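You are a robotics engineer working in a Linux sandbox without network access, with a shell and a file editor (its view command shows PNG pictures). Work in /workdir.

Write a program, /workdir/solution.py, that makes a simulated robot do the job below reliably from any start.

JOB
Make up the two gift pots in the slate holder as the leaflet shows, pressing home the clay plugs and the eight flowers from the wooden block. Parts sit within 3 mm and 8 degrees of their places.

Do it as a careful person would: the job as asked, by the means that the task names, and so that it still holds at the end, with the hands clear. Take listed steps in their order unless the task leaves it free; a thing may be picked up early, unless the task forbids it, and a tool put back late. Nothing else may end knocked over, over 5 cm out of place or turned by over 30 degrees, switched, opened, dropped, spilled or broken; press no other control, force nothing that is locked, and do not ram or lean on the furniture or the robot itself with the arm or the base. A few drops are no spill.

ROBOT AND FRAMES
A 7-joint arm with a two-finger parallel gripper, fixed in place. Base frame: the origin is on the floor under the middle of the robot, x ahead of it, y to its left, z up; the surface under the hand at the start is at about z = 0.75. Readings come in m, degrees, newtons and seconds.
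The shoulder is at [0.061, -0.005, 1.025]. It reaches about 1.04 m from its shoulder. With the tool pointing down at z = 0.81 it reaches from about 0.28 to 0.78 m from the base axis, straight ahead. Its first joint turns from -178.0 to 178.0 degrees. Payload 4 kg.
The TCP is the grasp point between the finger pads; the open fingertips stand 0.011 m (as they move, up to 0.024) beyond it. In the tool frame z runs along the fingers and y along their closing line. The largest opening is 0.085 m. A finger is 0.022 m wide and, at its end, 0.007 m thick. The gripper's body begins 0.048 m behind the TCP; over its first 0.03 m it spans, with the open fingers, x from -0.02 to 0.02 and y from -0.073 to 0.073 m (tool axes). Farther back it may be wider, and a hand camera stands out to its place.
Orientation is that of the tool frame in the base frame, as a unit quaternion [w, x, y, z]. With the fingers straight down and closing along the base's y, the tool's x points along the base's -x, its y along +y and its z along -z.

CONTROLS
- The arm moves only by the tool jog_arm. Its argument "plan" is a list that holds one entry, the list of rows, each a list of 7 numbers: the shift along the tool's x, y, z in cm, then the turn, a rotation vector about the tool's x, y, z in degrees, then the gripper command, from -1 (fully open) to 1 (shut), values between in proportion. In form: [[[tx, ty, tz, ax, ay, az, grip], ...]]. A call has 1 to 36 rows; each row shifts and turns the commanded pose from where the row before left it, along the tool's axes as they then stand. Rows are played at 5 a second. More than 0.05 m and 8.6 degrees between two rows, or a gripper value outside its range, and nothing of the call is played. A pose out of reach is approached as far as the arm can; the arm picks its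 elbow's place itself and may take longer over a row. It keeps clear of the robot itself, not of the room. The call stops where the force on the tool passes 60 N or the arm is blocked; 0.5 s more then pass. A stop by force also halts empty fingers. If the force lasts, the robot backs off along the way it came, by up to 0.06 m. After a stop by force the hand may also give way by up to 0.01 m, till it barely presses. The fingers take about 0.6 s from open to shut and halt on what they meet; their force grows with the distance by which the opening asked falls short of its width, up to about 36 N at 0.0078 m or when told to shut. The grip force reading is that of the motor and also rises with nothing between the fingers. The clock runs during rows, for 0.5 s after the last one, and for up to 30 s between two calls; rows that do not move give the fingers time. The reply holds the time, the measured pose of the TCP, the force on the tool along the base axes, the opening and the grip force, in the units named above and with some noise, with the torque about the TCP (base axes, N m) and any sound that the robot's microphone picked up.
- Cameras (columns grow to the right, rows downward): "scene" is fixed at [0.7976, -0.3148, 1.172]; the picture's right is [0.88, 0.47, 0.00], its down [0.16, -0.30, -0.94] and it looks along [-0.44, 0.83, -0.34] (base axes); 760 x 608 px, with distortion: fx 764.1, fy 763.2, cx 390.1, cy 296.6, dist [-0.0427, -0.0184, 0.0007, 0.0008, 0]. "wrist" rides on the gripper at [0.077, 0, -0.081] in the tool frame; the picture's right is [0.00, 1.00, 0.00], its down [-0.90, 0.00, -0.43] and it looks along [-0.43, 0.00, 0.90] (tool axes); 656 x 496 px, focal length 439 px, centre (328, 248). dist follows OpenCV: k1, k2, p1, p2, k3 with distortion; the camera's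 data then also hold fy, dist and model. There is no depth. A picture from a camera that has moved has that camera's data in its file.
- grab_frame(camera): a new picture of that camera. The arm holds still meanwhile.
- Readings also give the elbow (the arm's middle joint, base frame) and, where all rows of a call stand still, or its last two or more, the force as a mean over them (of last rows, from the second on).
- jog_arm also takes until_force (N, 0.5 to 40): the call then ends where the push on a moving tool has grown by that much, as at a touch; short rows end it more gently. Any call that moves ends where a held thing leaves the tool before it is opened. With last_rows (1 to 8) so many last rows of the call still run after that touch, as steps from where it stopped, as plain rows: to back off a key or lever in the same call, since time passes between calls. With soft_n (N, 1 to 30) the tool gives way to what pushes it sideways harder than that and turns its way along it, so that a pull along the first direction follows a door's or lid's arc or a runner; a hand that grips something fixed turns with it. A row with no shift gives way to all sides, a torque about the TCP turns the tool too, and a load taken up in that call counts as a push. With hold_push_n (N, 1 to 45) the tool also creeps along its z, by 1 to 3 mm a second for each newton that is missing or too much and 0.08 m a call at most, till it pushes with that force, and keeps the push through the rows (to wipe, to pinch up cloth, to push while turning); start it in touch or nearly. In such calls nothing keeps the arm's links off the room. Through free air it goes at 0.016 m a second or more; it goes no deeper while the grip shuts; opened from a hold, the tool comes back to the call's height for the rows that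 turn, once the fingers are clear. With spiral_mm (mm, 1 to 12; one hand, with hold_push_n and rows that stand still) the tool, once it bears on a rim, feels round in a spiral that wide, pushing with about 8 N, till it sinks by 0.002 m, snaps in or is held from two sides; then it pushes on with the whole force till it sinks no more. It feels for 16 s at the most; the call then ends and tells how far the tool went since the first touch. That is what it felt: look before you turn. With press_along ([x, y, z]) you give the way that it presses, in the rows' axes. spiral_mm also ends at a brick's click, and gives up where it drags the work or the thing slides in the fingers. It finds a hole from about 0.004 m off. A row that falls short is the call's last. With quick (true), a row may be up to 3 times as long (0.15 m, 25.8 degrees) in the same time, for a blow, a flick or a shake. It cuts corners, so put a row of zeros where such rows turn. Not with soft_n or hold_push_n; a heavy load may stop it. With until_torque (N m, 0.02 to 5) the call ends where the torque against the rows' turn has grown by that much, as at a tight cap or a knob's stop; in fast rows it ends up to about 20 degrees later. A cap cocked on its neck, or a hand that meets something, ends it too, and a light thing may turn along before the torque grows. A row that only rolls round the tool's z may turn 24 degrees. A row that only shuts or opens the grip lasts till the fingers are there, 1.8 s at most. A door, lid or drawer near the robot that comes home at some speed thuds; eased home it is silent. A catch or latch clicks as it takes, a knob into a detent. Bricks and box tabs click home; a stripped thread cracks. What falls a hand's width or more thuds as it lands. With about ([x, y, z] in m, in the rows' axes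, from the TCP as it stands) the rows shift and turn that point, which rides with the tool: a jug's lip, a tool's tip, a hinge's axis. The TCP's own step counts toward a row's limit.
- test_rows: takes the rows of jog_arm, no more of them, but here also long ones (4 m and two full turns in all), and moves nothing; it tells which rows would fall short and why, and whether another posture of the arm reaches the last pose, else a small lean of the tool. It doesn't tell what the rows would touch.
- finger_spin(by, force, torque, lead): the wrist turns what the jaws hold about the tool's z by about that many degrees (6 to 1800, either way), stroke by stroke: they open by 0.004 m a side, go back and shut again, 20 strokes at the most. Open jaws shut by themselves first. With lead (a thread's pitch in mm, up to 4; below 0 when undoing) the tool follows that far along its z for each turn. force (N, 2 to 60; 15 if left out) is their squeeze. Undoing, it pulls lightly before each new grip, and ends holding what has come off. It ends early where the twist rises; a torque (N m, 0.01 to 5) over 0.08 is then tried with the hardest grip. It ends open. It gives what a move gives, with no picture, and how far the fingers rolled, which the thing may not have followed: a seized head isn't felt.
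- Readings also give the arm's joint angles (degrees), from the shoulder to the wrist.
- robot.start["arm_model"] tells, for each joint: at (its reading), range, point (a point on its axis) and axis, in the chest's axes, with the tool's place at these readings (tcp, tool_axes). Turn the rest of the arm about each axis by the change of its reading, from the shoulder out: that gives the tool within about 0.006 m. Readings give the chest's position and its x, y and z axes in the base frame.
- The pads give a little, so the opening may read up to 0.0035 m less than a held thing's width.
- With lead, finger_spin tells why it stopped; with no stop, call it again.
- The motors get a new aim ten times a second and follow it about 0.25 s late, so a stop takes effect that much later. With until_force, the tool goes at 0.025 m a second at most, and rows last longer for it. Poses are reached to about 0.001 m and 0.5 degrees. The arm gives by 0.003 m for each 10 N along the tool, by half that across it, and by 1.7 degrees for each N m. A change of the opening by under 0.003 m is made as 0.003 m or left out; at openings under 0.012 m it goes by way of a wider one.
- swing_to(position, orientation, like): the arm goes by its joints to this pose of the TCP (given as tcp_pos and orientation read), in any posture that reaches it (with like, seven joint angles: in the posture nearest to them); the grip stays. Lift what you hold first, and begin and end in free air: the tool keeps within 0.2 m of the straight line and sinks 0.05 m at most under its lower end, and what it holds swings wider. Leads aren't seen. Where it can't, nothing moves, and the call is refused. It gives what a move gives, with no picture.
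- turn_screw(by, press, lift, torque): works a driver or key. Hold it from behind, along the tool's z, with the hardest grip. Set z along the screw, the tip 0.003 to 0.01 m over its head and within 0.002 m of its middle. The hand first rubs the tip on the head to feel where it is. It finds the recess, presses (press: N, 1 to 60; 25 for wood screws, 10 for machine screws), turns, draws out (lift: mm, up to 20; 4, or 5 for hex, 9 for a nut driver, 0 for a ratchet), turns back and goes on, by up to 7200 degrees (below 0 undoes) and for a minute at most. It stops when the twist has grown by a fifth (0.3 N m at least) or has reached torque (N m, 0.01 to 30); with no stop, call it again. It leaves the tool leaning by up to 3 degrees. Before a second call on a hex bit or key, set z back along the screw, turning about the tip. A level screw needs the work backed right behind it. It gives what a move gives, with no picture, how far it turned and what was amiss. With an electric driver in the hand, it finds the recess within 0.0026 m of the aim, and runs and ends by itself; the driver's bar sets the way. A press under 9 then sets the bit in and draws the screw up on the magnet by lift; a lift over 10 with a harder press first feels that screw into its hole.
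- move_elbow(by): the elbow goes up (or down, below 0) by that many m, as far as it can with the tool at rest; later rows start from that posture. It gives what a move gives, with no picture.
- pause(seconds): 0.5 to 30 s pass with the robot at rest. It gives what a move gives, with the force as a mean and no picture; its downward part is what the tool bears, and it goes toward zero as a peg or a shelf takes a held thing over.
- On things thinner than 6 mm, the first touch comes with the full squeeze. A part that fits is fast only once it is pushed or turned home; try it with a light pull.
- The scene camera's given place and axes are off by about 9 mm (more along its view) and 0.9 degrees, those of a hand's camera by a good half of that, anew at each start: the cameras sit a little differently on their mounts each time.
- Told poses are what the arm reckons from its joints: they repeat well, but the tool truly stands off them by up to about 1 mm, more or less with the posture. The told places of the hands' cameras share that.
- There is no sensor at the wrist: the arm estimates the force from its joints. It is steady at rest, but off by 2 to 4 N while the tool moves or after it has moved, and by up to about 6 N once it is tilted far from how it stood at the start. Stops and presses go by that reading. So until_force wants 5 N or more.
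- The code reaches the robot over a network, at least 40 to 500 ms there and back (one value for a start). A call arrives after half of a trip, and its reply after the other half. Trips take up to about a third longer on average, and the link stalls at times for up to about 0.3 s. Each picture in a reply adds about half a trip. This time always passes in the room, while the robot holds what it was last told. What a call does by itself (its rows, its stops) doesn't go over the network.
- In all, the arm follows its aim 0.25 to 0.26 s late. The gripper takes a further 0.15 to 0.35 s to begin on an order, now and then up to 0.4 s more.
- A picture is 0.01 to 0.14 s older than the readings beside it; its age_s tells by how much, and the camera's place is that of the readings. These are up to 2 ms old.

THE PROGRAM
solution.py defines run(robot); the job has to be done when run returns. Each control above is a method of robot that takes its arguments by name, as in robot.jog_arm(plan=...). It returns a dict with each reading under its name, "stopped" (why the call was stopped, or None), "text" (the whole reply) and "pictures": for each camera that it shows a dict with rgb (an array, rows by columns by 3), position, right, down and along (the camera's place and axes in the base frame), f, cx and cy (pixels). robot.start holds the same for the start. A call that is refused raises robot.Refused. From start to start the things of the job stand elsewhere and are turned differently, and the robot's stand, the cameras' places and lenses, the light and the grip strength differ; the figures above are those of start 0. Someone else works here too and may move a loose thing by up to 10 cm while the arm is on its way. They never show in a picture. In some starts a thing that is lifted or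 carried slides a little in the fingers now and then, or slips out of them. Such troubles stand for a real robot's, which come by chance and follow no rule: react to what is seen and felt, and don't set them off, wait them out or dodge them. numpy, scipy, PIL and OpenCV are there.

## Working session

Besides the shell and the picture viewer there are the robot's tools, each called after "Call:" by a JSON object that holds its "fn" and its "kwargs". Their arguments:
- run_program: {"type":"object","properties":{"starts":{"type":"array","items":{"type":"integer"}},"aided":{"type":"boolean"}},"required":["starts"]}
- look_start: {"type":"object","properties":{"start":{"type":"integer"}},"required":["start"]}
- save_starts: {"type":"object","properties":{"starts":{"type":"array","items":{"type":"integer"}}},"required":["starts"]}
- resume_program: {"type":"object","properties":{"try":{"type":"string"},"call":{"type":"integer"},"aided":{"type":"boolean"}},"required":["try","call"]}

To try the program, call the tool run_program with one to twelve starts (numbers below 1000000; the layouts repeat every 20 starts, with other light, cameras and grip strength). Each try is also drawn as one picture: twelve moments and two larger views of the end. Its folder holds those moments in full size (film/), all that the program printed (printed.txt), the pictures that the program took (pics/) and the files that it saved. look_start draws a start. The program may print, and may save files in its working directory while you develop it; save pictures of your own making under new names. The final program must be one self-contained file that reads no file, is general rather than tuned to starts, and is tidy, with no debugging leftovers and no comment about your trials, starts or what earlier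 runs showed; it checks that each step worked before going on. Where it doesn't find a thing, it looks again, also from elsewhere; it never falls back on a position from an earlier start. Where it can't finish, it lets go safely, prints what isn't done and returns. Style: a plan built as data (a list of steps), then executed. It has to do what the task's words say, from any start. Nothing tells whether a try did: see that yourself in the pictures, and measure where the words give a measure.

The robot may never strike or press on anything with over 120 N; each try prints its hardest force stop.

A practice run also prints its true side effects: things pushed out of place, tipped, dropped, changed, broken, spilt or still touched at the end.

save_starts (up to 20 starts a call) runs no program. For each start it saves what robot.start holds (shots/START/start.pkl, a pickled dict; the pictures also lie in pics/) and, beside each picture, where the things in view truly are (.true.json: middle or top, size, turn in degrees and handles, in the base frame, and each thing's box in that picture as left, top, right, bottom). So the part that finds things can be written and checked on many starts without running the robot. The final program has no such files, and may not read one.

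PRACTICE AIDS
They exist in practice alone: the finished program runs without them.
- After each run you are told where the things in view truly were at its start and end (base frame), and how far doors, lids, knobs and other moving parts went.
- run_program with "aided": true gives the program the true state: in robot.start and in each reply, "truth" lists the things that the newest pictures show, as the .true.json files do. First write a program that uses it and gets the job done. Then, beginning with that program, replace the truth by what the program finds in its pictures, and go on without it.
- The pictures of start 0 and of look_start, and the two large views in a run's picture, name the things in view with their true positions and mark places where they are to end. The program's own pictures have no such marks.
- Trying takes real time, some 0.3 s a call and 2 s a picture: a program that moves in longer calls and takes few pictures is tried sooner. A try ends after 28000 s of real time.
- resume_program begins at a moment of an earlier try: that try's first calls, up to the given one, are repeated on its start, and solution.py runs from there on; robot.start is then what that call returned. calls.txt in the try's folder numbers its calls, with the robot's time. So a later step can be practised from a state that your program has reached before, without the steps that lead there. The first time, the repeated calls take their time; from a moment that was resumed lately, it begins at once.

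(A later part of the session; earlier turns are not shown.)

```bash
cd /workdir && sed -n 1250,1650p solution.py
```

```text
            return [(holding(top(), hand_down(heading, tilt), 0, 0), tilt / 4) for heading in HEADINGS for tilt in (0, 10, 20)]

        arm.open_to(0)
        goal, snaps = self.approach(plug, touches, 0, 0.06, without), arm.snaps
        arm.move(raised(goal, 0.01))
        arm.feel_toward(raised(goal, -0.003), 6)
        home = self.press(raised(goal, -0.002), snaps, limit)
        arm.move(raised(goal, 0.06))
        return home

    # ---- pots and plugs

    def put_in(self, part, side):
        """Set a pot into a socket, or a plug into the pot there with one hole to the front."""
        arm, bench = self.arm, self.bench

        def seatings(hold):
            yaws = yaw_of(bench.poses[HOLDER]) + np.array((0, 120, 240) if part.shape is PLUG else HEADINGS)
            return [(pose(bench.seat(part, side) + 0.004 * UP, turn("z", yaw)) @ inverse(hold), 0) for yaw in yaws]

        def can_be_seated(hold):
            return any(within_reach(T) and within_reach(raised(T, 0.09)) for T, _ in seatings(hold))

        for _ in range(4):
            if not self.held:
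                self.pick(part, lambda hold: 0 if tilt_of(bench.poses[part]) > 20 or can_be_seated(hold) else 50)
            if tilt_of(arm.at @ self.hold) < 40 and can_be_seated(self.hold):
                break
            self.set_aside()
        else:
            raise Setback(f"the {part.name} cannot be held so as to go in")
        goal = self.approach(HOLDER, lambda: seatings(self.hold), part.width + RELEASE, 0.08)
        arm.move(raised(goal, 0.05))
        if arm.feel_toward(raised(goal, -0.008), 6) > 0.016:
            raise Setback(f"the {part.name} does not go in")
        arm.move(at_height(goal, arm.at[2, 3]))
        bench.poses[part] = pose(bench.seat(part, side), turn("z", yaw_of(self.let_go())))
        bench.seated[part] = side
        if not self.sits_right(part, self.look()):
            del bench.seated[part]
            raise Setback(f"the {part.name} does not sit right")

    def sits_right(self, part, view):
        bench = self.bench
        if not bench.confirm(part, view, 0.006):
            return False
        off = bench.poses[part][:3, 3] - bench.seat(part, bench.seated[part])
        skew = bench.skew(part) if part.shape is PLUG else 0
        return norm(off[:2]) < 0.003 and abs(off[2]) < 0.005 and abs(skew) < 4

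    def press_plug(self, plug):
        if not self.press_from_above(plug, lambda: apply(self.bench.poses[plug], HOLES["middle"]), 32, plug):
            raise Setback(f"the {plug.name} did not go home")

    # ---- flowers

    def draw_out_of(self, base):
        """Lift the held flower out of its hole. If the stem binds and takes the base along, put both back."""
        arm, flower, grasp = self.arm, self.held, self.arm.at
        arm.move(raised(grasp, 0.012), step=0.006)
        if not self.bench.is_unmoved(base, self.look()):
            arm.move(grasp, step=0.004)
            self.let_go()
            raise Setback(f"the {flower.name} sticks in the {base.name}")
        arm.move(raised(grasp, 0.028), step=0.008)

    def draw_flower(self, flower, sequel):
        """Draw a flower of this kind out of the block, holding it by its head."""
        arm, bench, opening = self.arm, self.bench, flower.width + 0.02
        hole = next(hole for hole in bench.rack if bench.rack[hole] is flower)
        arm.open_to(opening)
        grasp = self.approach(BLOCK, lambda: self.grasps(flower, bench.in_rack(hole)), opening, 0.09, hole,
                              lambda grasp: sequel(inverse(grasp) @ bench.in_rack(hole)))
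        del bench.rack[hole]
        self.close_on(flower, bench.in_rack(hole), grasp)
        self.draw_out_of(BLOCK)

    def best_push(self, flower, slant, length):
        """The best way to push a fallen flower by its head, so far and at this slant to its stem: tool pose, cost and shift."""
        bench, T = self.bench, self.bench.poses[flower]
        heading, head = bearing(T[:3, 2]) + slant, middle(flower.shape, T)
        behind, shift = turn("z", heading)[:, 0] * [[flower.waist - flower.shape.height - 0.013], [length + 0.006]]
        floor, *grounds = bench.ground_under(np.array([head, head + behind, head + shift]))
        if max(grounds) > floor:
            return None, np.inf, shift
        foot = np.r_[head[:2], floor + 0.002] + behind
        touches = [(holding(foot + aside * unit(np.cross(UP, shift)), hand_down(heading + spin, tilt), 0, -abs(tilt) / 8000),
                    1000 * abs(aside) + abs(tilt) / 4) for aside, spin, tilt in grid(span(0.006, 0.002), (90, -90), span(24, 12))]

        def path(touch):
            return max(self.cheapest([(S, 0)], 0, flower)[1] for S in way(touch, pose(shift) @ touch, 0.02))

        touch, cost = self.cheapest(touches, 0, flower, 0.07, path)
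        return touch, cost + 100 * length + self.best_fallen_grasp(flower, pose(length * unit(shift)) @ T)[1], shift

    def push_clear(self, flower):
        """Push a fallen flower to where it can be grasped. Of pushes that are about as good, chance picks one."""
        arm = self.arm
        moves = np.vstack([grid(range(0, 360, 30), [0.03]), grid((-12, 0, 12, 168, 180, 192), (0.06, 0.11))])
        pushes = [self.best_push(flower, slant, length) for slant, length in moves]
        touch, cost, shift = min(pushes, key=lambda push: push[1] + self.chance.uniform(0, 15))
        if cost > 60:
            raise Setback(f"the hand cannot get at the {flower.name}")
        arm.open_to(0)
        self.travel(backed(touch, 0.08))
        short = arm.feel_toward(touch, 6)
        if short < 0.012:
            arm.feel_toward(pose(shift) @ raised(arm.at, min(short, 0.002)), 10)
        arm.move(backed(arm.at, 0.06))

    def retrieve(self, flower):
        """Take up a fallen flower across its head. If that cannot be done where it is, it is first brought to a free spot."""
        arm, bench = self.arm, self.bench
        for _ in range(4):
            self.locate(flower)
            grasp, cost, width = self.best_fallen_grasp(flower, bench.poses[flower])
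            if cost + 12 * self.misses > 28:
                self.misses = 0
                self.push_clear(flower)
                continue
            arm.open_to(width + RELEASE)
            self.travel(raised(grasp, 0.07))
            self.misses += 1
            self.close_on(flower, bench.poses[flower], grasp, width)
            self.misses = 0
            del bench.poses[flower]
            arm.move(raised(arm.at, 0.03), step=0.01)
            if width == flower.width and can_plant(self.hold):
                return
            self.set_aside()
        raise Setback(f"the {flower.name} cannot be taken by its head")

    def account_for(self, flower, place):
        """A missing flower may be in the block after all, stand in the hole that it was meant for, or have fallen."""
        bench = self.bench
        self.survey_rack()
        if bench.has_lost(flower):
            views = self.look_round(bench.poses[place[0]][:3, 3], 0.4)
            if not any(bench.confirm(HOLDER, view) for view in views):
                self.seek(HOLDER)
                raise Setback(f"the {HOLDER.name} has moved")
            if not self.note_planted(flower, place, views):
                self.retrieve(flower)
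        bench.poses.pop(flower, None)

    def swivel_stem(self, sequel):
        """Swivel a flower that was picked up lying between the fingers, by bearing its stem's end against the board's edge."""
        arm, bench, flower, hold = self.arm, self.bench, self.held, self.hold
        bend = np.degrees(np.arctan2(-hold[0, 2], -hold[2, 2]))
        holds = {tilt: turned(hold, apply(hold, flower.waist * UP), turn("y", -bend - tilt)) for tilt in FLOWER_TILTS}
        tilt = min(holds, key=lambda tilt: FLOWER_TILTS[tilt] + sequel(holds[tilt]))

        def starts():
            ways = [(spot, hand_down(bearing(out * bend), slant * np.sign(bend) - bend), slant)
                    for spot, out in bench.board_edges() for slant in (25, 32, 39, 46)]
            return [(pose(spot + 0.0035 * UP - R @ hold[:3, 3], R), slant / 10) for spot, R, slant in ways]

        def arc(start):
            axis, slant = start[:3, 1], bend + np.degrees(np.arcsin(start[2, 0]))
            tip, head = apply(start @ hold, [0 * UP, flower.waist * UP])
            return [turned(turned(start, head, turn(axis, s * (bend + tilt))), tip, turn(axis, -s * slant))
                    for s in np.linspace(0, 1, 7)]

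        def price(start):
            stretch = 30 * max(0, norm((start[:3, 3] - SHOULDER)[:2]) - 0.55)
            return 5 * norm(start[:3, 3] - arm.at[:3, 3]) + stretch + self.cheapest([(arc(start)[-1], 0)], flower.width)[1]

        chosen = self.choose(starts(), flower.width, None, 0.05, price)
        bench.refit_board(self.look_from(self.above(chosen[:3, 3], 0.3)))
        start = min((T for T, _ in starts()), key=lambda T: norm(T - chosen))
        off_edge = pose(0.01 * np.sign(bend) * np.cross(start[:3, 1], UP)) @ start
        self.travel(raised(off_edge, 0.02))
        if not arm.move(off_edge):
            raise Setback("the board's edge is out of reach")
        arm.move(*arc(start), step=0.004)
        self.note_stem_end(apply(start, hold[:3, 3]), arm.at)
        arm.move(raised(arm.at, 0.02))

    def note_stem_end(self, point, tool):
        """With the tool at this pose the held flower's stem is known to run from its head toward the point."""
        T = tool @ self.hold
        head = middle(self.held.shape, T)
        self.hold = inverse(tool) @ turned(T, head, aligning(T[:3, 2], head - point))

    def sight_stem(self, near):
        """Hold the flower before the bare board, near this tool pose, and see where its stem ends."""
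        bench, flower = self.bench, self.held
        near = pose([*near[:2, 3], 1.0], aligning(near[:3, 2], -UP) @ near[:3, :3])
        things = np.vstack(bench.bodies())
        options = []
        for shift in disc(0.15, 0.025):
            T = pose(shift) @ near
            eye, tip = (T @ self.arm.mount)[:3, 3], (T @ self.hold)[:3, 3]
            ray = unit(tip - eye)
            behind = apply(inverse(bench.board), eye + ray * (BOARD_TOP - eye[2]) / ray[2])
            room = min(norm(np.cross(things - eye, ray), axis=1).min(), (BOARD.size / 2 - np.abs(behind))[:2].min())
            options.append((T, 5 * norm(shift) + 100 * max(0, 0.04 - room)))
        view = self.look_from(self.choose(options, flower.width))
        tip, head = apply(view.tool @ self.hold, [0 * UP, flower.waist * UP])
        pixel = stem_tip(view, head, tip)
        if pixel is not None:
            eye, ray = view.camera[:3, 3], view.ray(pixel)
            end = eye + ray * ((head - eye) @ ray + np.sqrt(max(0, flower.waist ** 2 - norm(np.cross(head - eye, ray)) ** 2)))
            if angle(end - head, tip - head) < 30:
                return self.note_stem_end(end, view.tool)
        self.set_aside()
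        raise Setback(f"the stem of the {flower.name} did not hang as it should")

    def plantings(self, hold, plug, hole):
        """Tool poses that have a stem, held like this, home in its hole."""
        foot = self.bench.in_plug(plug, hole)[:3, 3]
        outward = yaw_of(self.bench.poses[plug]) + bearing(HOLES[hole])
        stem = hand_down(outward) @ hold[:3, 2]
        upright = turn(np.cross(stem, UP), max(0, angle(stem, UP) - 1.5)) @ hand_down(outward)
        return [(pose(foot - R @ hold[:3, 3], R), 0) for R in (turn("z", heading) @ upright for heading in HEADINGS)]

    def aim(self, plug, hole):
        """Bring the held flower's stem over its hole by sight. Gives the tool pose at which it is home."""
        bench, flower, width = self.bench, self.held, self.held.width + RELEASE / 2
        for _ in range(3):
            self.sight_stem(self.choose(self.plantings(self.hold, plug, hole), width, plug, 0.06))
            home = self.approach(plug, lambda: self.plantings(self.hold, plug, hole), width, 0.06, plug)
            if not self.arm.move(raised(home, PLANTED_DEPTH + 0.008), step=0.015):
                raise Setback(f"the arm does not get over the {plug.name}")
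            view = self.look()
            if not bench.stem_strays(flower, view.tool @ self.hold, view):
                break
        if not bench.confirm(plug, view, 0.003):
            raise Setback(f"the {plug.name} has moved")
        error = bench.in_plug(plug, hole)[:3, 3] - (view.tool @ self.hold)[:3, 3]
        return pose(error) @ view.tool

    def insert(self, plug, hole):
        """Feel the held flower's stem into its hole, and push it till it snaps or slides in the fingers."""
        arm, bench, flower = self.arm, self.bench, self.held
        home, snaps = self.aim(plug, hole), arm.snaps
        arm.move(raised(home, PLANTED_DEPTH + 0.006))
        idle = arm.push
        for _ in range(4):
            before = arm.at[2, 3]
            left = arm.feel_toward(raised(home, 0.001), 5, step=0.0015)
            if left < 0.002 or arm.snaps > snaps or before - arm.at[2, 3] < 0.0006:
                break
        if left > 0.008 and arm.snaps == snaps and self.grips():
            short = PLANTED_DEPTH - 0.001 - (arm.at[2, 3] - home[2, 3])
            self.hold = inverse(arm.at) @ raised(arm.at @ self.hold, short if short > -0.009 else 0)
            raise Setback(f"the {flower.name} does not go in")
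        for deeper in (0, 0.004, 0.008, 0.012):  # the head may sit higher in the fingers than was thought
            bears, before = arm.push > idle + 3, arm.at[2, 3]
            if not self.grips() or self.press(raised(home, -deeper), snaps, 22) or bears:
                break
        if arm.snaps == snaps and self.grips():
            if arm.push < idle + 3 or bench.stem_strays(flower, arm.at @ self.hold, arm.look()):
                self.hold = inverse(arm.at) @ raised(arm.at @ self.hold, bears * (before - arm.at[2, 3]))
                raise Setback(f"the stem of the {flower.name} has missed its hole")

    def check_upright(self, place):
        """A flower that is home stands upright. One that leans is drawn out again."""
        arm, bench, flower = self.arm, self.bench, self.bench.planted[place]
        opening = flower.width + RELEASE
        arm.open_to(opening)
        self.approach(place[0], lambda: self.grasps(flower, bench.in_plug(*place)), opening, 0.06, place)
        T = bench.leaning(place, self.look())
        if tilt_of(T) > 3.5:
            del bench.planted[place]
            self.close_on(flower, T, likest(self.grasps(flower, T), arm.at))
            self.draw_out_of(place[0])
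            raise Setback(f"the {flower.name} stood askew in its hole")

    def note_planted(self, flower, place, views):
        """Whether each view shows the flower's head over its hole. If so it is noted as standing there."""
        bench, least = self.bench, 0.7 if flower is COTTON_BOLL else 0.3  # cotton is much like the white pot
        if all(bench.has_colour(flower, bench.in_plug(*place), [view]) > least for view in views):
            bench.planted[place] = flower
        return place in bench.planted

    def plant(self, flower, plug, hole):
        """Set a flower into its hole, see that it stands there, and press it till it snaps home."""
        arm, bench, place, snaps = self.arm, self.bench, (plug, hole), self.arm.snaps

        def price(hold):
            return self.cheapest(self.plantings(hold, plug, hole), flower.width + RELEASE / 2, plug, 0.07)[1]

        if not self.held and bench.has_lost(flower):
            self.account_for(flower, place)
        if place not in bench.planted:
            if not self.held:
                self.draw_flower(flower, price)
            if abs(self.hold[0, 2]) > 0.7:
                self.swivel_stem(price)
            self.insert(plug, hole)
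            self.let_go()
            if not self.note_planted(flower, place, [self.look()]):
                raise Setback(f"the {flower.name} does not stand in its hole")
        if arm.snaps > snaps:
            return
        self.check_upright(place)
        if not self.press_from_above(plug, lambda: apply(bench.in_plug(*place), flower.shape.height * UP), 20, place):
            del bench.planted[place]
            raise Setback(f"the {flower.name} did not go home")
        if arm.snaps == snaps:
            self.check_upright(place)

    def square_up(self, plug):
        """Planting can nudge a pot round in its socket. If it has, turn it back by its middle flower."""
        arm, bench, place = self.arm, self.bench, (plug, "middle")
        flower = bench.planted[place]
        opening = flower.width + 0.02

        def grasps():
            return self.grasps(flower, bench.in_plug(*place))

        for leeway in (3, 4, 5):
            arm.open_to(opening)
            self.approach(HOLDER, grasps, opening, 0.06, place)
            view = self.look()
            if not bench.confirm(plug, view):
                raise Setback(f"the {plug.name} is not to be seen")
            bench.turn_to_holes(plug, view)
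            if abs(bench.skew(plug)) < leeway:
                return
            self.close_on(flower, bench.in_plug(*place), likest(grasps(), arm.at))
            arm.move(turned(arm.at, bench.poses[plug][:3, 3], turn("z", -bench.skew(plug))))
            self.let_go()
        raise Setback(f"the {plug.name} stays askew")

    # ---- after a setback, and at the end

    def get_ready(self, afresh):
        """Make ready for a step. A held part is put down in order to start afresh, or if the arm is twisted."""
        if self.held and (afresh or self.arm.is_twisted()):
            self.set_aside()
        self.arm.raise_elbow()

    def recover(self):
        """Come up clear of everything, with the fingers open unless they hold a part."""
        arm = self.arm
        if not self.held and arm.width < OPEN - 0.025:
            arm.open_to(arm.width + 0.02)
        arm.move(at_height(arm.at, max(arm.at[2, 3], 0.95)), step=0.02)

    def finish(self):
        """Put down what is still held, and lift the hand away."""
        self.recover()
        if self.held:
            self.set_aside()
        self.arm.open_to(OPEN)
        self.arm.move(at_height(self.arm.at, max(self.arm.at[2, 3], 1.05)))


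# ---------------------------------------------------------------- the plan

OUTER_HOLES = ("front", "back left", "back right")
PLAN = [
    ("look over the bench", Worker.survey, ()),
    ("true up the camera", Worker.true_up_camera, ()),
    ("count the flowers", Worker.count_flowers, ()),
    ("find the holder's front", Worker.face_holder, ()),
    ("white pot into the left socket", Worker.put_in, (WHITE_POT, "left")),
    ("blue pot into the right socket", Worker.put_in, (BLUE_POT, "right")),
    ("green plug into the white pot", Worker.put_in, (GREEN_PLUG, "left")),
    ("press the green plug home", Worker.press_plug, (GREEN_PLUG,)),
    ("brown plug into the blue pot", Worker.put_in, (BROWN_PLUG, "right")),
    ("press the brown plug home", Worker.press_plug, (BROWN_PLUG,)),
    *[(f"bunny tail into the green plug, {hole}", Worker.plant, (BUNNY_TAIL, GREEN_PLUG, hole)) for hole in OUTER_HOLES],
    *[(f"statice into the brown plug, {hole}", Worker.plant, (STATICE, BROWN_PLUG, hole)) for hole in OUTER_HOLES],
    ("cotton boll into the green plug, middle", Worker.plant, (COTTON_BOLL, GREEN_PLUG, "middle")),
    ("straw flower into the brown plug, middle", Worker.plant, (STRAW_FLOWER, BROWN_PLUG, "middle")),
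    ("see that the white pot faces the front", Worker.square_up, (GREEN_PLUG,)),
    ("see that the blue pot faces the front", Worker.square_up, (BROWN_PLUG,)),
]
TRIES = 8


def carry_out(worker, name, action, arguments):
    for attempt in range(TRIES):
        try:
            worker.get_ready(afresh=attempt % 3 == 2)
            action(worker, *arguments)
            return True
        except (Setback, worker.robot.Refused) as setback:
            print(f"{name}: {setback}")
            with suppress(worker.robot.Refused):
                worker.recover()
    return False


def run(robot):
    worker, steps = Worker(robot), list(PLAN)
    while steps and carry_out(worker, *steps[0]):
        steps.pop(0)
    carry_out(worker, "clear the hand", Worker.finish, ())
    print("Not done: " + "; ".join(name for name, *_ in steps) if steps else "Both gift pots are made up.")
```

View /workdir/runs/070_start177/film.png

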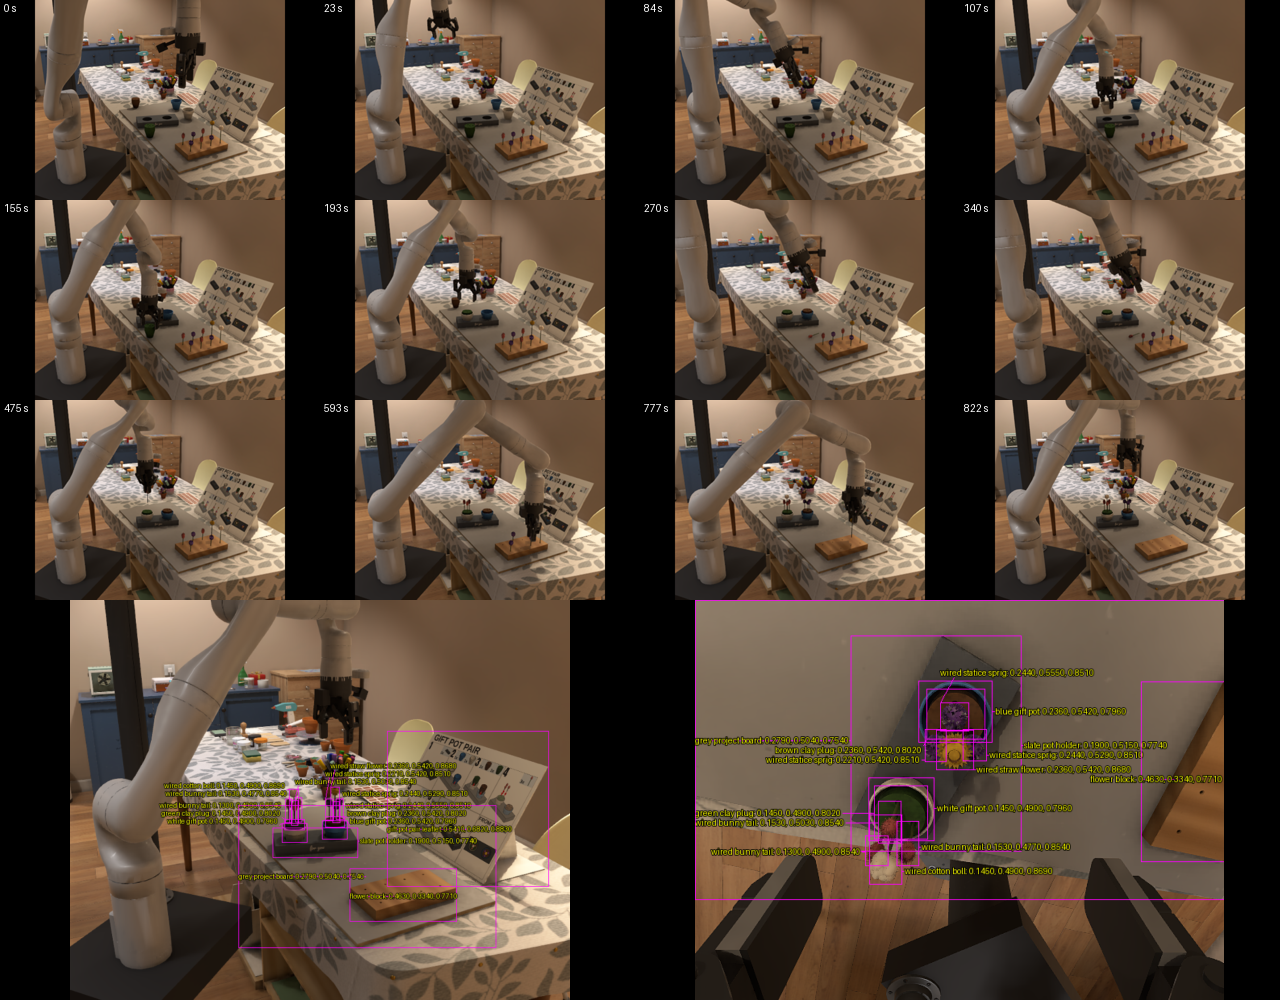

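```bash
cd /workdir && head -c 900 runs/070_start177/calls.txt; echo; echo ...; cat runs/070_start177/printed.txt | head; ls runs/070_start177/pics | wc -l
```

```text
1 2.1 s move_elbow
2 5.0 s jog_arm
3 10.2 s swing_to
4 12.4 s jog_arm
5 12.6 s grab_frame
6 16.6 s swing_to
7 18.9 s jog_arm
8 19.1 s grab_frame
9 22.8 s jog_arm
10 22.9 s grab_frame
11 52.3 s jog_arm
12 52.5 s grab_frame
13 59.4 s jog_arm
14 59.6 s grab_frame
15 61.1 s jog_arm
16 65.6 s jog_arm
17 65.8 s grab_frame
18 69.0 s jog_arm
19 69.1 s grab_frame
20 72.3 s jog_arm
21 72.5 s grab_frame
22 78.9 s jog_arm
23 79.1 s grab_frame
24 84.0 s jog_arm
25 84.2 s grab_frame
26 85.7 s jog_arm
27 90.1 s jog_arm
28 90.2 s grab_frame
29 91.7 s jog_arm
30 95.0 s jog_arm
31 96.3 s jog_arm
32 97.5 s jog_arm
33 100.2 s jog_arm
34 101.7 s jog_arm
35 105.4 s jog_arm
36 105.5 s grab_frame
37 107.2 s jog_arm
38 111.0 s jog_arm
39 112.2 s jog_arm
40 113.9 s jog_arm
41 115.8 s jog_arm
42 115.9 s grab_frame
43 117.8 s jog_arm
44 121.6 s jog_arm
45 121.8 s grab_frame
46 123.3 s jog_arm
47 126.6 s jog_arm
48 
...
bunny tail into the green plug, front: the bunny tail slipped out of the fingers
bunny tail into the green plug, front: the bunny tail slipped out of the fingers
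Both gift pots are made up.
226
```

Call:
{"fn": "run_program", "kwargs": {"starts": [183,184,185,186,187,188,189,190,191,192]}}

```text
start 183: the program ran to its end; ended at 637 s after 339 calls; force stops 0; side effects: none; picture: runs/071_start183/film.png
truly, at the start (base frame, m): slate pot holder middle [0.365, 0.491, 0.774], turned 106.0 degrees; white gift pot middle [0.162, 0.523, 0.786], turned 64.0 degrees; blue gift pot middle [0.222, 0.702, 0.786], turned 40.0 degrees; green clay plug middle [0.242, 0.806, 0.788], turned -52.0 degrees; wired bunny tail middle [0.493, 0.292, 0.801], turned -44.0 degrees; wired bunny tail middle [0.571, 0.287, 0.801], turned -44.0 degrees; wired bunny tail middle [0.562, 0.364, 0.801], turned -44.0 degrees; wired cotton boll middle [0.638, 0.359, 0.815], turned -44.0 degrees; brown clay plug middle [0.27, 0.612, 0.788], turned -46.0 degrees; wired statice sprig middle [0.537, 0.251, 0.798], turned -44.0 degrees; wired statice sprig middle [0.527, 0.328, 0.798], turned -44.0 degrees; wired statice sprig middle [0.605, 0.323, 0.798], turned -44.0 degrees; wired straw flower middle [0.595, 0.401, 0.814], turned -44.0 degrees; flower block middle [0.566, 0.326, 0.771], turned -44.0 degrees; grey project board middle [0.385, 0.498, 0.754], turned -44.0 degrees
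truly, at the end (base frame, m): slate pot holder middle [0.365, 0.491, 0.774], turned 106.0 degrees; white gift pot middle [0.378, 0.44, 0.796], turned 36.0 degrees; blue gift pot middle [0.351, 0.543, 0.796], turned 25.0 degrees; green clay plug middle [0.378, 0.44, 0.802], turned -134.0 degrees; wired bunny tail middle [0.374, 0.426, 0.854], turned 4.0 degrees; wired bunny tail middle [0.367, 0.451, 0.854], turned -11.0 degrees; wired bunny tail middle [0.393, 0.444, 0.854], turned -102.0 degrees; wired cotton boll middle [0.378, 0.44, 0.869], turned 5.0 degrees; brown clay plug middle [0.351, 0.543, 0.802], turned -14.0 degrees; wired statice sprig middle [0.34, 0.553, 0.851], turned 35.0 degrees; wired statice sprig middle [0.365, 0.547, 0.851], turned -101.0 degrees; wired statice sprig middle [0.347, 0.528, 0.851], turned -26.0 degrees; wired straw flower middle [0.351, 0.543, 0.868], turned -28.0 degrees; grey project board middle [0.385, 0.498, 0.754], turned -44.0 degrees; gift pot pair leaflet middle [0.611, 0.682, 0.883], turned -45.0 degrees; flower block middle [0.566, 0.326, 0.771], turned -44.0 degrees
green plug into the white pot: the fingers did not get the green plug
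Both gift pots are made up.

start 184: the program ran to its end; ended at 611 s after 317 calls; force stops 0; side effects: none; picture: runs/071_start184/film.png
truly, at the start (base frame, m): slate pot holder middle [0.393, 0.324, 0.774], turned -129.0 degrees; white gift pot middle [0.136, 0.543, 0.786], turned -163.0 degrees; blue gift pot middle [0.216, 0.345, 0.786], turned -116.0 degrees; green clay plug middle [0.24, 0.605, 0.788], turned -126.0 degrees; wired bunny tail middle [0.454, 0.171, 0.801], turned -44.0 degrees; wired bunny tail middle [0.532, 0.166, 0.801], turned -44.0 degrees; wired bunny tail middle [0.523, 0.243, 0.801], turned -44.0 degrees; wired cotton boll middle [0.6, 0.237, 0.815], turned -44.0 degrees; brown clay plug middle [0.038, 0.446, 0.788], turned -129.0 degrees; wired statice sprig middle [0.498, 0.13, 0.798], turned -44.0 degrees; wired statice sprig middle [0.489, 0.207, 0.798], turned -44.0 degrees; wired statice sprig middle [0.567, 0.202, 0.798], turned -44.0 degrees; wired straw flower middle [0.557, 0.279, 0.814], turned -44.0 degrees; flower block middle [0.527, 0.205, 0.771], turned -44.0 degrees
truly, at the end (base frame, m): slate pot holder middle [0.393, 0.325, 0.774], turned -129.0 degrees; white gift pot middle [0.425, 0.367, 0.796], turned 157.0 degrees; blue gift pot middle [0.359, 0.284, 0.796], turned -140.0 degrees; green clay plug middle [0.425, 0.367, 0.802], turned -129.0 degrees; wired bunny tail middle [0.439, 0.372, 0.854], turned -112.0 degrees; wired bunny tail middle [0.423, 0.352, 0.854], turned -25.0 degrees; wired bunny tail middle [0.413, 0.376, 0.854], turned 40.0 degrees; wired cotton boll middle [0.425, 0.367, 0.869], turned -24.0 degrees; brown clay plug middle [0.359, 0.284, 0.802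], turned -130.0 degrees; wired statice sprig middle [0.348, 0.294, 0.851], turned 46.0 degrees; wired statice sprig middle [0.374, 0.289, 0.851], turned -114.0 degrees; wired statice sprig middle [0.357, 0.27, 0.851], turned -28.0 degrees; wired straw flower middle [0.359, 0.284, 0.868], turned -38.0 degrees; grey project board middle [0.346, 0.377, 0.754], turned -44.0 degrees; flower block middle [0.527, 0.205, 0.771], turned -44.0 degrees; gift pot pair leaflet middle [0.606, 0.539, 0.883], turned -45.0 degrees
Both gift pots are made up.

start 185: the program ran to its end; ended at 733 s after 382 calls; force stops 0; side effects: none; picture: runs/071_start185/film.png
truly, at the start (base frame, m): slate pot holder middle [0.419, 0.043, 0.774], turned -82.0 degrees; white gift pot middle [0.456, 0.404, 0.776], turned 180.0 degrees; blue gift pot middle [0.309, 0.287, 0.786], turned -60.0 degrees; green clay plug middle [0.613, 0.154, 0.788], turned 151.0 degrees; wired bunny tail middle [0.393, -0.202, 0.801], turned -90.0 degrees; wired bunny tail middle [0.443, -0.262, 0.801], turned -90.0 degrees; wired bunny tail middle [0.493, -0.203, 0.801], turned -90.0 degrees; wired cotton boll middle [0.542, -0.262, 0.815], turned -90.0 degrees; brown clay plug middle [0.365, 0.412, 0.772], turned -108.0 degrees; wired statice sprig middle [0.393, -0.262, 0.798], turned -90.0 degrees; wired statice sprig middle [0.443, -0.202, 0.798], turned -90.0 degrees; wired statice sprig middle [0.493, -0.262, 0.798], turned -90.0 degrees; wired straw flower middle [0.542, -0.202, 0.814], turned -90.0 degrees; statice sprig middle [0.591, 0.499, 0.793], turned 180.0 degrees; grey project board middle [0.469, 0.018, 0.754], turned -90.0 degrees; seed head middle [0.606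, 0.496, 0.794], turned 180.0 degrees
truly, at the end (base frame, m): slate pot holder middle [0.419, 0.043, 0.774], turned -82.0 degrees; white gift pot middle [0.411, 0.094, 0.796], turned 134.0 degrees; blue gift pot middle [0.426, -0.007, 0.796], turned -111.0 degrees; green clay plug middle [0.411, 0.094, 0.802], turned 159.0 degrees; wired bunny tail middle [0.416, 0.108, 0.854], turned -140.0 degrees; wired bunny tail middle [0.42, 0.083, 0.854], turned -52.0 degrees; wired bunny tail middle [0.396, 0.092, 0.854], turned -84.0 degrees; wired cotton boll middle [0.411, 0.094, 0.869], turned -54.0 degrees; brown clay plug middle [0.426, -0.007, 0.802], turned 158.0 degrees; wired statice sprig middle [0.432, 0.007, 0.851], turned 57.0 degrees; wired statice sprig middle [0.435, -0.019, 0.851], turned -124.0 degrees; wired statice sprig middle [0.411, -0.009, 0.851], turned -1.0 degrees; wired straw flower middle [0.426, -0.007, 0.868], turned -55.0 degrees; grey project board middle [0.469, 0.018, 0.754], turned -90.0 degrees; flower block middle [0.468, -0.232, 0.771], turned -90.0 degrees; gift pot pair leaflet middle [0.765, 0.0, 0.883], turned -90.0 degrees
Both gift pots are made up.

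start 186: the program ran to its end; ended at 546 s after 318 calls; force stops 0; side effects: none; picture: runs/071_start186/film.png
truly, at the start (base frame, m): slate pot holder middle [0.411, 0.435, 0.774], turned -59.0 degrees; white gift pot middle [0.239, 0.365, 0.786], turned 133.0 degrees; blue gift pot middle [0.226, 0.745, 0.786], turned 81.0 degrees; green clay plug middle [0.128, 0.542, 0.788], turned 12.0 degrees; wired bunny tail middle [0.462, 0.236, 0.801], turned -42.0 degrees; wired bunny tail middle [0.54, 0.233, 0.801], turned -42.0 degrees; wired bunny tail middle [0.529, 0.31, 0.801], turned -42.0 degrees; wired cotton boll middle [0.606, 0.306, 0.815], turned -42.0 degrees; brown clay plug middle [0.348, 0.605, 0.788], turned -138.0 degrees; wired statice sprig middle [0.507, 0.196, 0.798], turned -42.0 degrees; wired statice sprig middle [0.496, 0.273, 0.798], turned -42.0 degrees; wired statice sprig middle [0.573, 0.27, 0.798], turned -42.0 degrees; wired straw flower middle [0.562, 0.346, 0.814], turned -42.0 degrees; flower block middle [0.534, 0.271, 0.771], turned -42.0 degrees; grey project board middle [0.349, 0.439, 0.754], turned -42.0 degrees
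truly, at the end (base frame, m): slate pot holder middle [0.411, 0.435, 0.774], turned -59.0 degrees; white gift pot middle [0.384, 0.48, 0.796], turned 133.0 degrees; blue gift pot middle [0.437, 0.39, 0.796], turned 51.0 degrees; green clay plug middle [0.384, 0.48, 0.802], turned -61.0 degrees; wired bunny tail middle [0.397, 0.472, 0.854], turned -102.0 degrees; wired bunny tail middle [0.371, 0.473, 0.854], turned -11.0 degrees; wired bunny tail middle [0.384, 0.495, 0.854], turned -12.0 degrees; wired cotton boll middle [0.384, 0.48, 0.869], turned -12.0 degrees; brown clay plug middle [0.437, 0.39, 0.802], turned 179.0 degrees; wired statice sprig middle [0.438, 0.405, 0.851], turned -11.0 degrees; wired statice sprig middle [0.45, 0.382, 0.851], turned -120.0 degrees; wired statice sprig middle [0.424, 0.383, 0.851], turned -21.0 degrees; wired straw flower middle [0.437, 0.39, 0.868], turned 31.0 degrees; grey project board middle [0.349, 0.439, 0.754], turned -42.0 degrees; flower block middle [0.534, 0.271, 0.771], turned -42.0 degrees; gift pot pair leaflet middle [0.576, 0.647, 0.883], turned -45.0 degrees
Both gift pots are made up.

start 187: the program ran to its end; ended at 610 s after 311 calls; force stops 0; side effects: none; picture: runs/071_start187/film.png
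truly, at the start (base frame, m): slate pot holder middle [0.573, 0.009, 0.774], turned -109.0 degrees; white gift pot middle [0.385, 0.079, 0.786], turned -131.0 degrees; blue gift pot middle [0.304, 0.219, 0.786], turned 112.0 degrees; green clay plug middle [0.345, 0.329, 0.788], turned -60.0 degrees; wired bunny tail middle [0.39, -0.23, 0.801], turned -90.0 degrees; wired bunny tail middle [0.44, -0.29, 0.801], turned -90.0 degrees; wired bunny tail middle [0.49, -0.23, 0.801], turned -90.0 degrees; wired cotton boll middle [0.539, -0.29, 0.815], turned -90.0 degrees; brown clay plug middle [0.563, 0.285, 0.788], turned 45.0 degrees; wired statice sprig middle [0.39, -0.29, 0.798], turned -90.0 degrees; wired statice sprig middle [0.44, -0.23, 0.798], turned -90.0 degrees; wired statice sprig middle [0.49, -0.29, 0.798], turned -90.0 degrees; wired straw flower middle [0.539, -0.23, 0.814], turned -90.0 degrees; flower block middle [0.465, -0.26, 0.771], turned -90.0 degrees
truly, at the end (base frame, m): slate pot holder middle [0.573, 0.009, 0.774], turned -109.0 degrees; white gift pot middle [0.59, 0.059, 0.796], turned -134.0 degrees; blue gift pot middle [0.555, -0.04, 0.796], turned 80.0 degrees; green clay plug middle [0.59, 0.059, 0.802], turned -109.0 degrees; wired bunny tail middle [0.601, 0.068, 0.854], turned 65.0 degrees; wired bunny tail middle [0.593, 0.044, 0.854], turned -52.0 degrees; wired bunny tail middle [0.576, 0.064, 0.854], turned -111.0 degrees; wired cotton boll middle [0.59, 0.059, 0.869], turned -49.0 degrees; brown clay plug middle [0.555, -0.04, 0.802], turned 13.0 degrees; wired statice sprig middle [0.541, -0.035, 0.851], turned -93.0 degrees; wired statice sprig middle [0.566, -0.029, 0.851], turned 15.0 degrees; wired statice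 sprig middle [0.559, -0.054, 0.851], turned -66.0 degrees; wired straw flower middle [0.555, -0.04, 0.868], turned -65.0 degrees; gift pot pair leaflet middle [0.765, -0.05, 0.883], turned -90.0 degrees; grey project board middle [0.465, -0.01, 0.754], turned -90.0 degrees; flower block middle [0.465, -0.26, 0.771], turned -90.0 degrees
Both gift pots are made up.

start 188: the program ran to its end; ended at 630 s after 362 calls; force stops 0; side effects: none; picture: runs/071_start188/film.png
truly, at the start (base frame, m): slate pot holder middle [0.448, 0.384, 0.774], turned -36.0 degrees; white gift pot middle [0.446, 0.564, 0.786], turned -28.0 degrees; blue gift pot middle [0.242, 0.373, 0.786], turned -72.0 degrees; green clay plug middle [0.262, 0.517, 0.788], turned 156.0 degrees; wired bunny tail middle [0.51, 0.184, 0.801], turned -45.0 degrees; wired bunny tail middle [0.588, 0.177, 0.801], turned -45.0 degrees; wired bunny tail middle [0.58, 0.255, 0.801], turned -45.0 degrees; wired cotton boll middle [0.657, 0.247, 0.815], turned -45.0 degrees; brown clay plug middle [0.086, 0.559, 0.788], turned 136.0 degrees; wired statice sprig middle [0.552, 0.141, 0.798], turned -45.0 degrees; wired statice sprig middle [0.544, 0.219, 0.798], turned -45.0 degrees; wired statice sprig middle [0.623, 0.212, 0.798], turned -45.0 degrees; wired straw flower middle [0.614, 0.289, 0.814], turned -45.0 degrees; grey project board middle [0.407, 0.392, 0.754], turned -45.0 degrees; flower block middle [0.583, 0.216, 0.771], turned -45.0 degrees
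truly, at the end (base frame, m): slate pot holder middle [0.448, 0.384, 0.774], turned -36.0 degrees; white gift pot middle [0.405, 0.414, 0.796], turned -33.0 degrees; blue gift pot middle [0.49, 0.353, 0.796], turned -92.0 degrees; green clay plug middle [0.405, 0.414, 0.802], turned 85.0 degrees; wired bunny tail middle [0.42, 0.413, 0.854], turned -94.0 degrees; wired bunny tail middle [0.397, 0.402, 0.854], turned -24.0 degrees; wired bunny tail middle [0.399, 0.428, 0.854], turned 23.0 degrees; wired cotton boll middle [0.405, 0.414, 0.869], turned 3.0 degrees; brown clay plug middle [0.49, 0.353, 0.802], turned 84.0 degrees; wired statice sprig middle [0.484, 0.367, 0.851], turned 17.0 degrees; wired statice sprig middle [0.505, 0.352, 0.851], turned -49.0 degrees; wired statice sprig middle [0.481, 0.341, 0.851], turned -29.0 degrees; wired straw flower middle [0.49, 0.353, 0.868], turned -27.0 degrees; grey project board middle [0.407, 0.392, 0.754], turned -45.0 degrees; flower block middle [0.583, 0.216, 0.771], turned -45.0 degrees; gift pot pair leaflet middle [0.647, 0.576, 0.883], turned -45.0 degrees
Both gift pots are made up.

start 189: the program ran to its end; ended at 589 s after 359 calls; force stops 0; side effects: none; picture: runs/071_start189/film.png
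truly, at the start (base frame, m): slate pot holder middle [0.255, 0.55, 0.774], turned -45.0 degrees; white gift pot middle [0.026, 0.618, 0.786], turned -4.0 degrees; blue gift pot middle [0.187, 0.738, 0.786], turned 38.0 degrees; green clay plug middle [0.109, 0.498, 0.788], turned -42.0 degrees; wired bunny tail middle [0.329, 0.313, 0.801], turned -45.0 degrees; wired bunny tail middle [0.407, 0.306, 0.801], turned -45.0 degrees; wired bunny tail middle [0.4, 0.383, 0.801], turned -45.0 degrees; wired cotton boll middle [0.477, 0.375, 0.815], turned -45.0 degrees; brown clay plug middle [0.214, 0.445, 0.788], turned 65.0 degrees; wired statice sprig middle [0.371, 0.27, 0.798], turned -45.0 degrees; wired statice sprig middle [0.364, 0.348, 0.798], turned -45.0 degrees; wired statice sprig middle [0.442, 0.341, 0.798], turned -45.0 degrees; wired straw flower middle [0.433, 0.419, 0.814], turned -45.0 degrees; grey project board middle [0.226, 0.522, 0.754], turned -45.0 degrees; flower block middle [0.403, 0.345, 0.771], turned -45.0 degrees
truly, at the end (base frame, m): slate pot holder middle [0.254, 0.55, 0.774], turned -45.0 degrees; white gift pot middle [0.217, 0.588, 0.796], turned -20.0 degrees; blue gift pot middle [0.291, 0.512, 0.796], turned 24.0 degrees; green clay plug middle [0.217, 0.588, 0.802], turned -45.0 degrees; wired bunny tail middle [0.231, 0.584, 0.854], turned -105.0 degrees; wired bunny tail middle [0.206, 0.577, 0.854], turned -14.0 degrees; wired bunny tail middle [0.213, 0.602, 0.854], turned -15.0 degrees; wired cotton boll middle [0.217, 0.588, 0.869], turned 0.0 degrees; brown clay plug middle [0.291, 0.512, 0.802], turned 75.0 degrees; wired statice sprig middle [0.287, 0.527, 0.851], turned -15.0 degrees; wired statice sprig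 middle [0.306, 0.508, 0.851], turned -125.0 degrees; wired statice sprig middle [0.281, 0.502, 0.851], turned -7.0 degrees; wired straw flower middle [0.291, 0.512, 0.868], turned -10.0 degrees; grey project board middle [0.226, 0.522, 0.754], turned -45.0 degrees; gift pot pair leaflet middle [0.47, 0.682, 0.883], turned -45.0 degrees; flower block middle [0.402, 0.345, 0.771], turned -45.0 degrees
Both gift pots are made up.

start 190: the program ran to its end; ended at 604 s after 348 calls; force stops 0; side effects: none; picture: runs/071_start190/film.png
truly, at the start (base frame, m): slate pot holder middle [0.236, 0.546, 0.774], turned 40.0 degrees; white gift pot middle [0.008, 0.685, 0.786], turned -174.0 degrees; blue gift pot middle [0.404, 0.653, 0.786], turned 7.0 degrees; green clay plug middle [0.31, 0.439, 0.788], turned 112.0 degrees; wired bunny tail middle [0.431, 0.341, 0.801], turned -41.0 degrees; wired bunny tail middle [0.509, 0.339, 0.801], turned -41.0 degrees; wired bunny tail middle [0.497, 0.416, 0.801], turned -41.0 degrees; wired cotton boll middle [0.574, 0.413, 0.815], turned -41.0 degrees; brown clay plug middle [0.413, 0.432, 0.788], turned 127.0 degrees; wired statice sprig middle [0.476, 0.302, 0.798], turned -41.0 degrees; wired statice sprig middle [0.463, 0.379, 0.798], turned -41.0 degrees; wired statice sprig middle [0.542, 0.377, 0.798], turned -41.0 degrees; wired straw flower middle [0.529, 0.453, 0.814], turned -41.0 degrees; grey project board middle [0.315, 0.543, 0.754], turned -41.0 degrees
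truly, at the end (base frame, m): slate pot holder middle [0.236, 0.546, 0.774], turned 40.0 degrees; white gift pot middle [0.196, 0.512, 0.796], turned -178.0 degrees; blue gift pot middle [0.275, 0.58, 0.796], turned 20.0 degrees; green clay plug middle [0.196, 0.512, 0.802], turned 160.0 degrees; wired bunny tail middle [0.201, 0.526, 0.854], turned -94.0 degrees; wired bunny tail middle [0.206, 0.501, 0.854], turned -2.0 degrees; wired bunny tail middle [0.181, 0.51, 0.854], turned 75.0 degrees; wired cotton boll middle [0.196, 0.512, 0.869], turned 15.0 degrees; brown clay plug middle [0.275, 0.58, 0.802], turned 161.0 degrees; wired statice sprig middle [0.26, 0.577, 0.851], turned 91.0 degrees; wired statice sprig middle [0.28, 0.594, 0.851], turned -105.0 degrees; wired statice sprig middle [0.285, 0.568, 0.851], turned 0.0 degrees; wired straw flower middle [0.275, 0.58, 0.868], turned -15.0 degrees; grey project board middle [0.315, 0.543, 0.754], turned -41.0 degrees; gift pot pair leaflet middle [0.541, 0.753, 0.883], turned -45.0 degrees; flower block middle [0.502, 0.377, 0.771], turned -41.0 degrees
bunny tail into the green plug, back right: the bunny tail stood askew in its hole
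Both gift pots are made up.

start 191: the program ran to its end; ended at 612 s after 328 calls; force stops 0; side effects: none; picture: runs/071_start191/film.png
truly, at the start (base frame, m): slate pot holder middle [0.405, 0.438, 0.774], turned 90.0 degrees; white gift pot middle [0.246, 0.306, 0.786], turned 150.0 degrees; blue gift pot middle [0.188, 0.694, 0.786], turned -86.0 degrees; green clay plug middle [0.087, 0.656, 0.788], turned 14.0 degrees; wired bunny tail middle [0.429, 0.195, 0.801], turned -45.0 degrees; wired bunny tail middle [0.507, 0.189, 0.801], turned -45.0 degrees; wired bunny tail middle [0.5, 0.266, 0.801], turned -45.0 degrees; wired cotton boll middle [0.576, 0.259, 0.815], turned -45.0 degrees; brown clay plug middle [-0.004, 0.511, 0.788], turned 30.0 degrees; wired statice sprig middle [0.472, 0.153, 0.798], turned -45.0 degrees; wired statice sprig middle [0.464, 0.231, 0.798], turned -45.0 degrees; wired statice sprig middle [0.542, 0.224, 0.798], turned -45.0 degrees; wired straw flower middle [0.533, 0.301, 0.814], turned -45.0 degrees; flower block middle [0.503, 0.227, 0.771], turned -45.0 degrees; grey project board middle [0.325, 0.403, 0.754], turned -45.0 degrees; gift pot pair leaflet middle [0.576, 0.576, 0.883], turned -45.0 degrees
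truly, at the end (base frame, m): slate pot holder middle [0.405, 0.438, 0.774], turned 90.0 degrees; white gift pot middle [0.407, 0.386, 0.796], turned 138.0 degrees; blue gift pot middle [0.405, 0.49, 0.796], turned -117.0 degrees; green clay plug middle [0.407, 0.386, 0.802], turned -28.0 degrees; wired bunny tail middle [0.422, 0.386, 0.854], turned -106.0 degrees; wired bunny tail middle [0.4, 0.373, 0.854], turned -16.0 degrees; wired bunny tail middle [0.399, 0.399, 0.854], turned 20.0 degrees; wired cotton boll middle [0.407, 0.386, 0.869], turned -14.0 degrees; brown clay plug middle [0.405, 0.49, 0.802], turned -31.0 degrees; wired statice sprig middle [0.398, 0.503, 0.851], turned 9.0 degrees; wired statice sprig middle [0.42, 0.489, 0.851], turned -71.0 degrees; wired statice sprig middle [0.397, 0.477, 0.851], turned -19.0 degrees; wired straw flower middle [0.405, 0.49, 0.868], turned -12.0 degrees; gift pot pair leaflet middle [0.576, 0.576, 0.883], turned -45.0 degrees; grey project board middle [0.325, 0.403, 0.754], turned -45.0 degrees; flower block middle [0.503, 0.228, 0.771], turned -45.0 degrees
Both gift pots are made up.

start 192: the program ran to its end; ended at 759 s after 354 calls; force stops 0; side effects: none; picture: runs/071_start192/film.png
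truly, at the start (base frame, m): slate pot holder middle [0.37, 0.398, 0.774], turned -34.0 degrees; white gift pot middle [0.03, 0.657, 0.776], turned -154.0 degrees; blue gift pot middle [0.277, 0.703, 0.786], turned -94.0 degrees; green clay plug middle [0.125, 0.387, 0.788], turned -130.0 degrees; wired bunny tail middle [0.445, 0.195, 0.801], turned -45.0 degrees; wired bunny tail middle [0.522, 0.189, 0.801], turned -45.0 degrees; wired bunny tail middle [0.515, 0.267, 0.801], turned -45.0 degrees; wired cotton boll middle [0.591, 0.259, 0.815], turned -45.0 degrees; brown clay plug middle [0.176, 0.543, 0.788], turned -82.0 degrees; wired statice sprig middle [0.487, 0.153, 0.798], turned -45.0 degrees; wired statice sprig middle [0.48, 0.231, 0.798], turned -45.0 degrees; wired statice sprig middle [0.557, 0.224, 0.798], turned -45.0 degrees; wired straw flower middle [0.549, 0.301, 0.814], turned -45.0 degrees; flower block middle [0.518, 0.228, 0.771], turned -45.0 degrees
truly, at the end (base frame, m): slate pot holder middle [0.37, 0.398, 0.774], turned -34.0 degrees; white gift pot middle [0.327, 0.427, 0.796], turned 79.0 degrees; blue gift pot middle [0.413, 0.37, 0.796], turned -129.0 degrees; green clay plug middle [0.327, 0.427, 0.802], turned -153.0 degrees; wired bunny tail middle [0.342, 0.426, 0.854], turned 87.0 degrees; wired bunny tail middle [0.319, 0.415, 0.854], turned 12.0 degrees; wired bunny tail middle [0.321, 0.441, 0.854], turned 23.0 degrees; wired cotton boll middle [0.327, 0.427, 0.869], turned 1.0 degrees; brown clay plug middle [0.413, 0.37, 0.802], turned -154.0 degrees; wired statice sprig middle [0.406, 0.384, 0.851], turned 17.0 degrees; wired statice sprig middle [0.427, 0.369, 0.851], turned -75.0 degrees; wired statice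 sprig middle [0.404, 0.358, 0.851], turned -55.0 degrees; wired straw flower middle [0.413, 0.37, 0.868], turned -25.0 degrees; grey project board middle [0.34, 0.403, 0.754], turned -45.0 degrees; flower block middle [0.518, 0.228, 0.771], turned -44.0 degrees; gift pot pair leaflet middle [0.566, 0.581, 0.883], turned -45.0 degrees
Both gift pots are made up.
```

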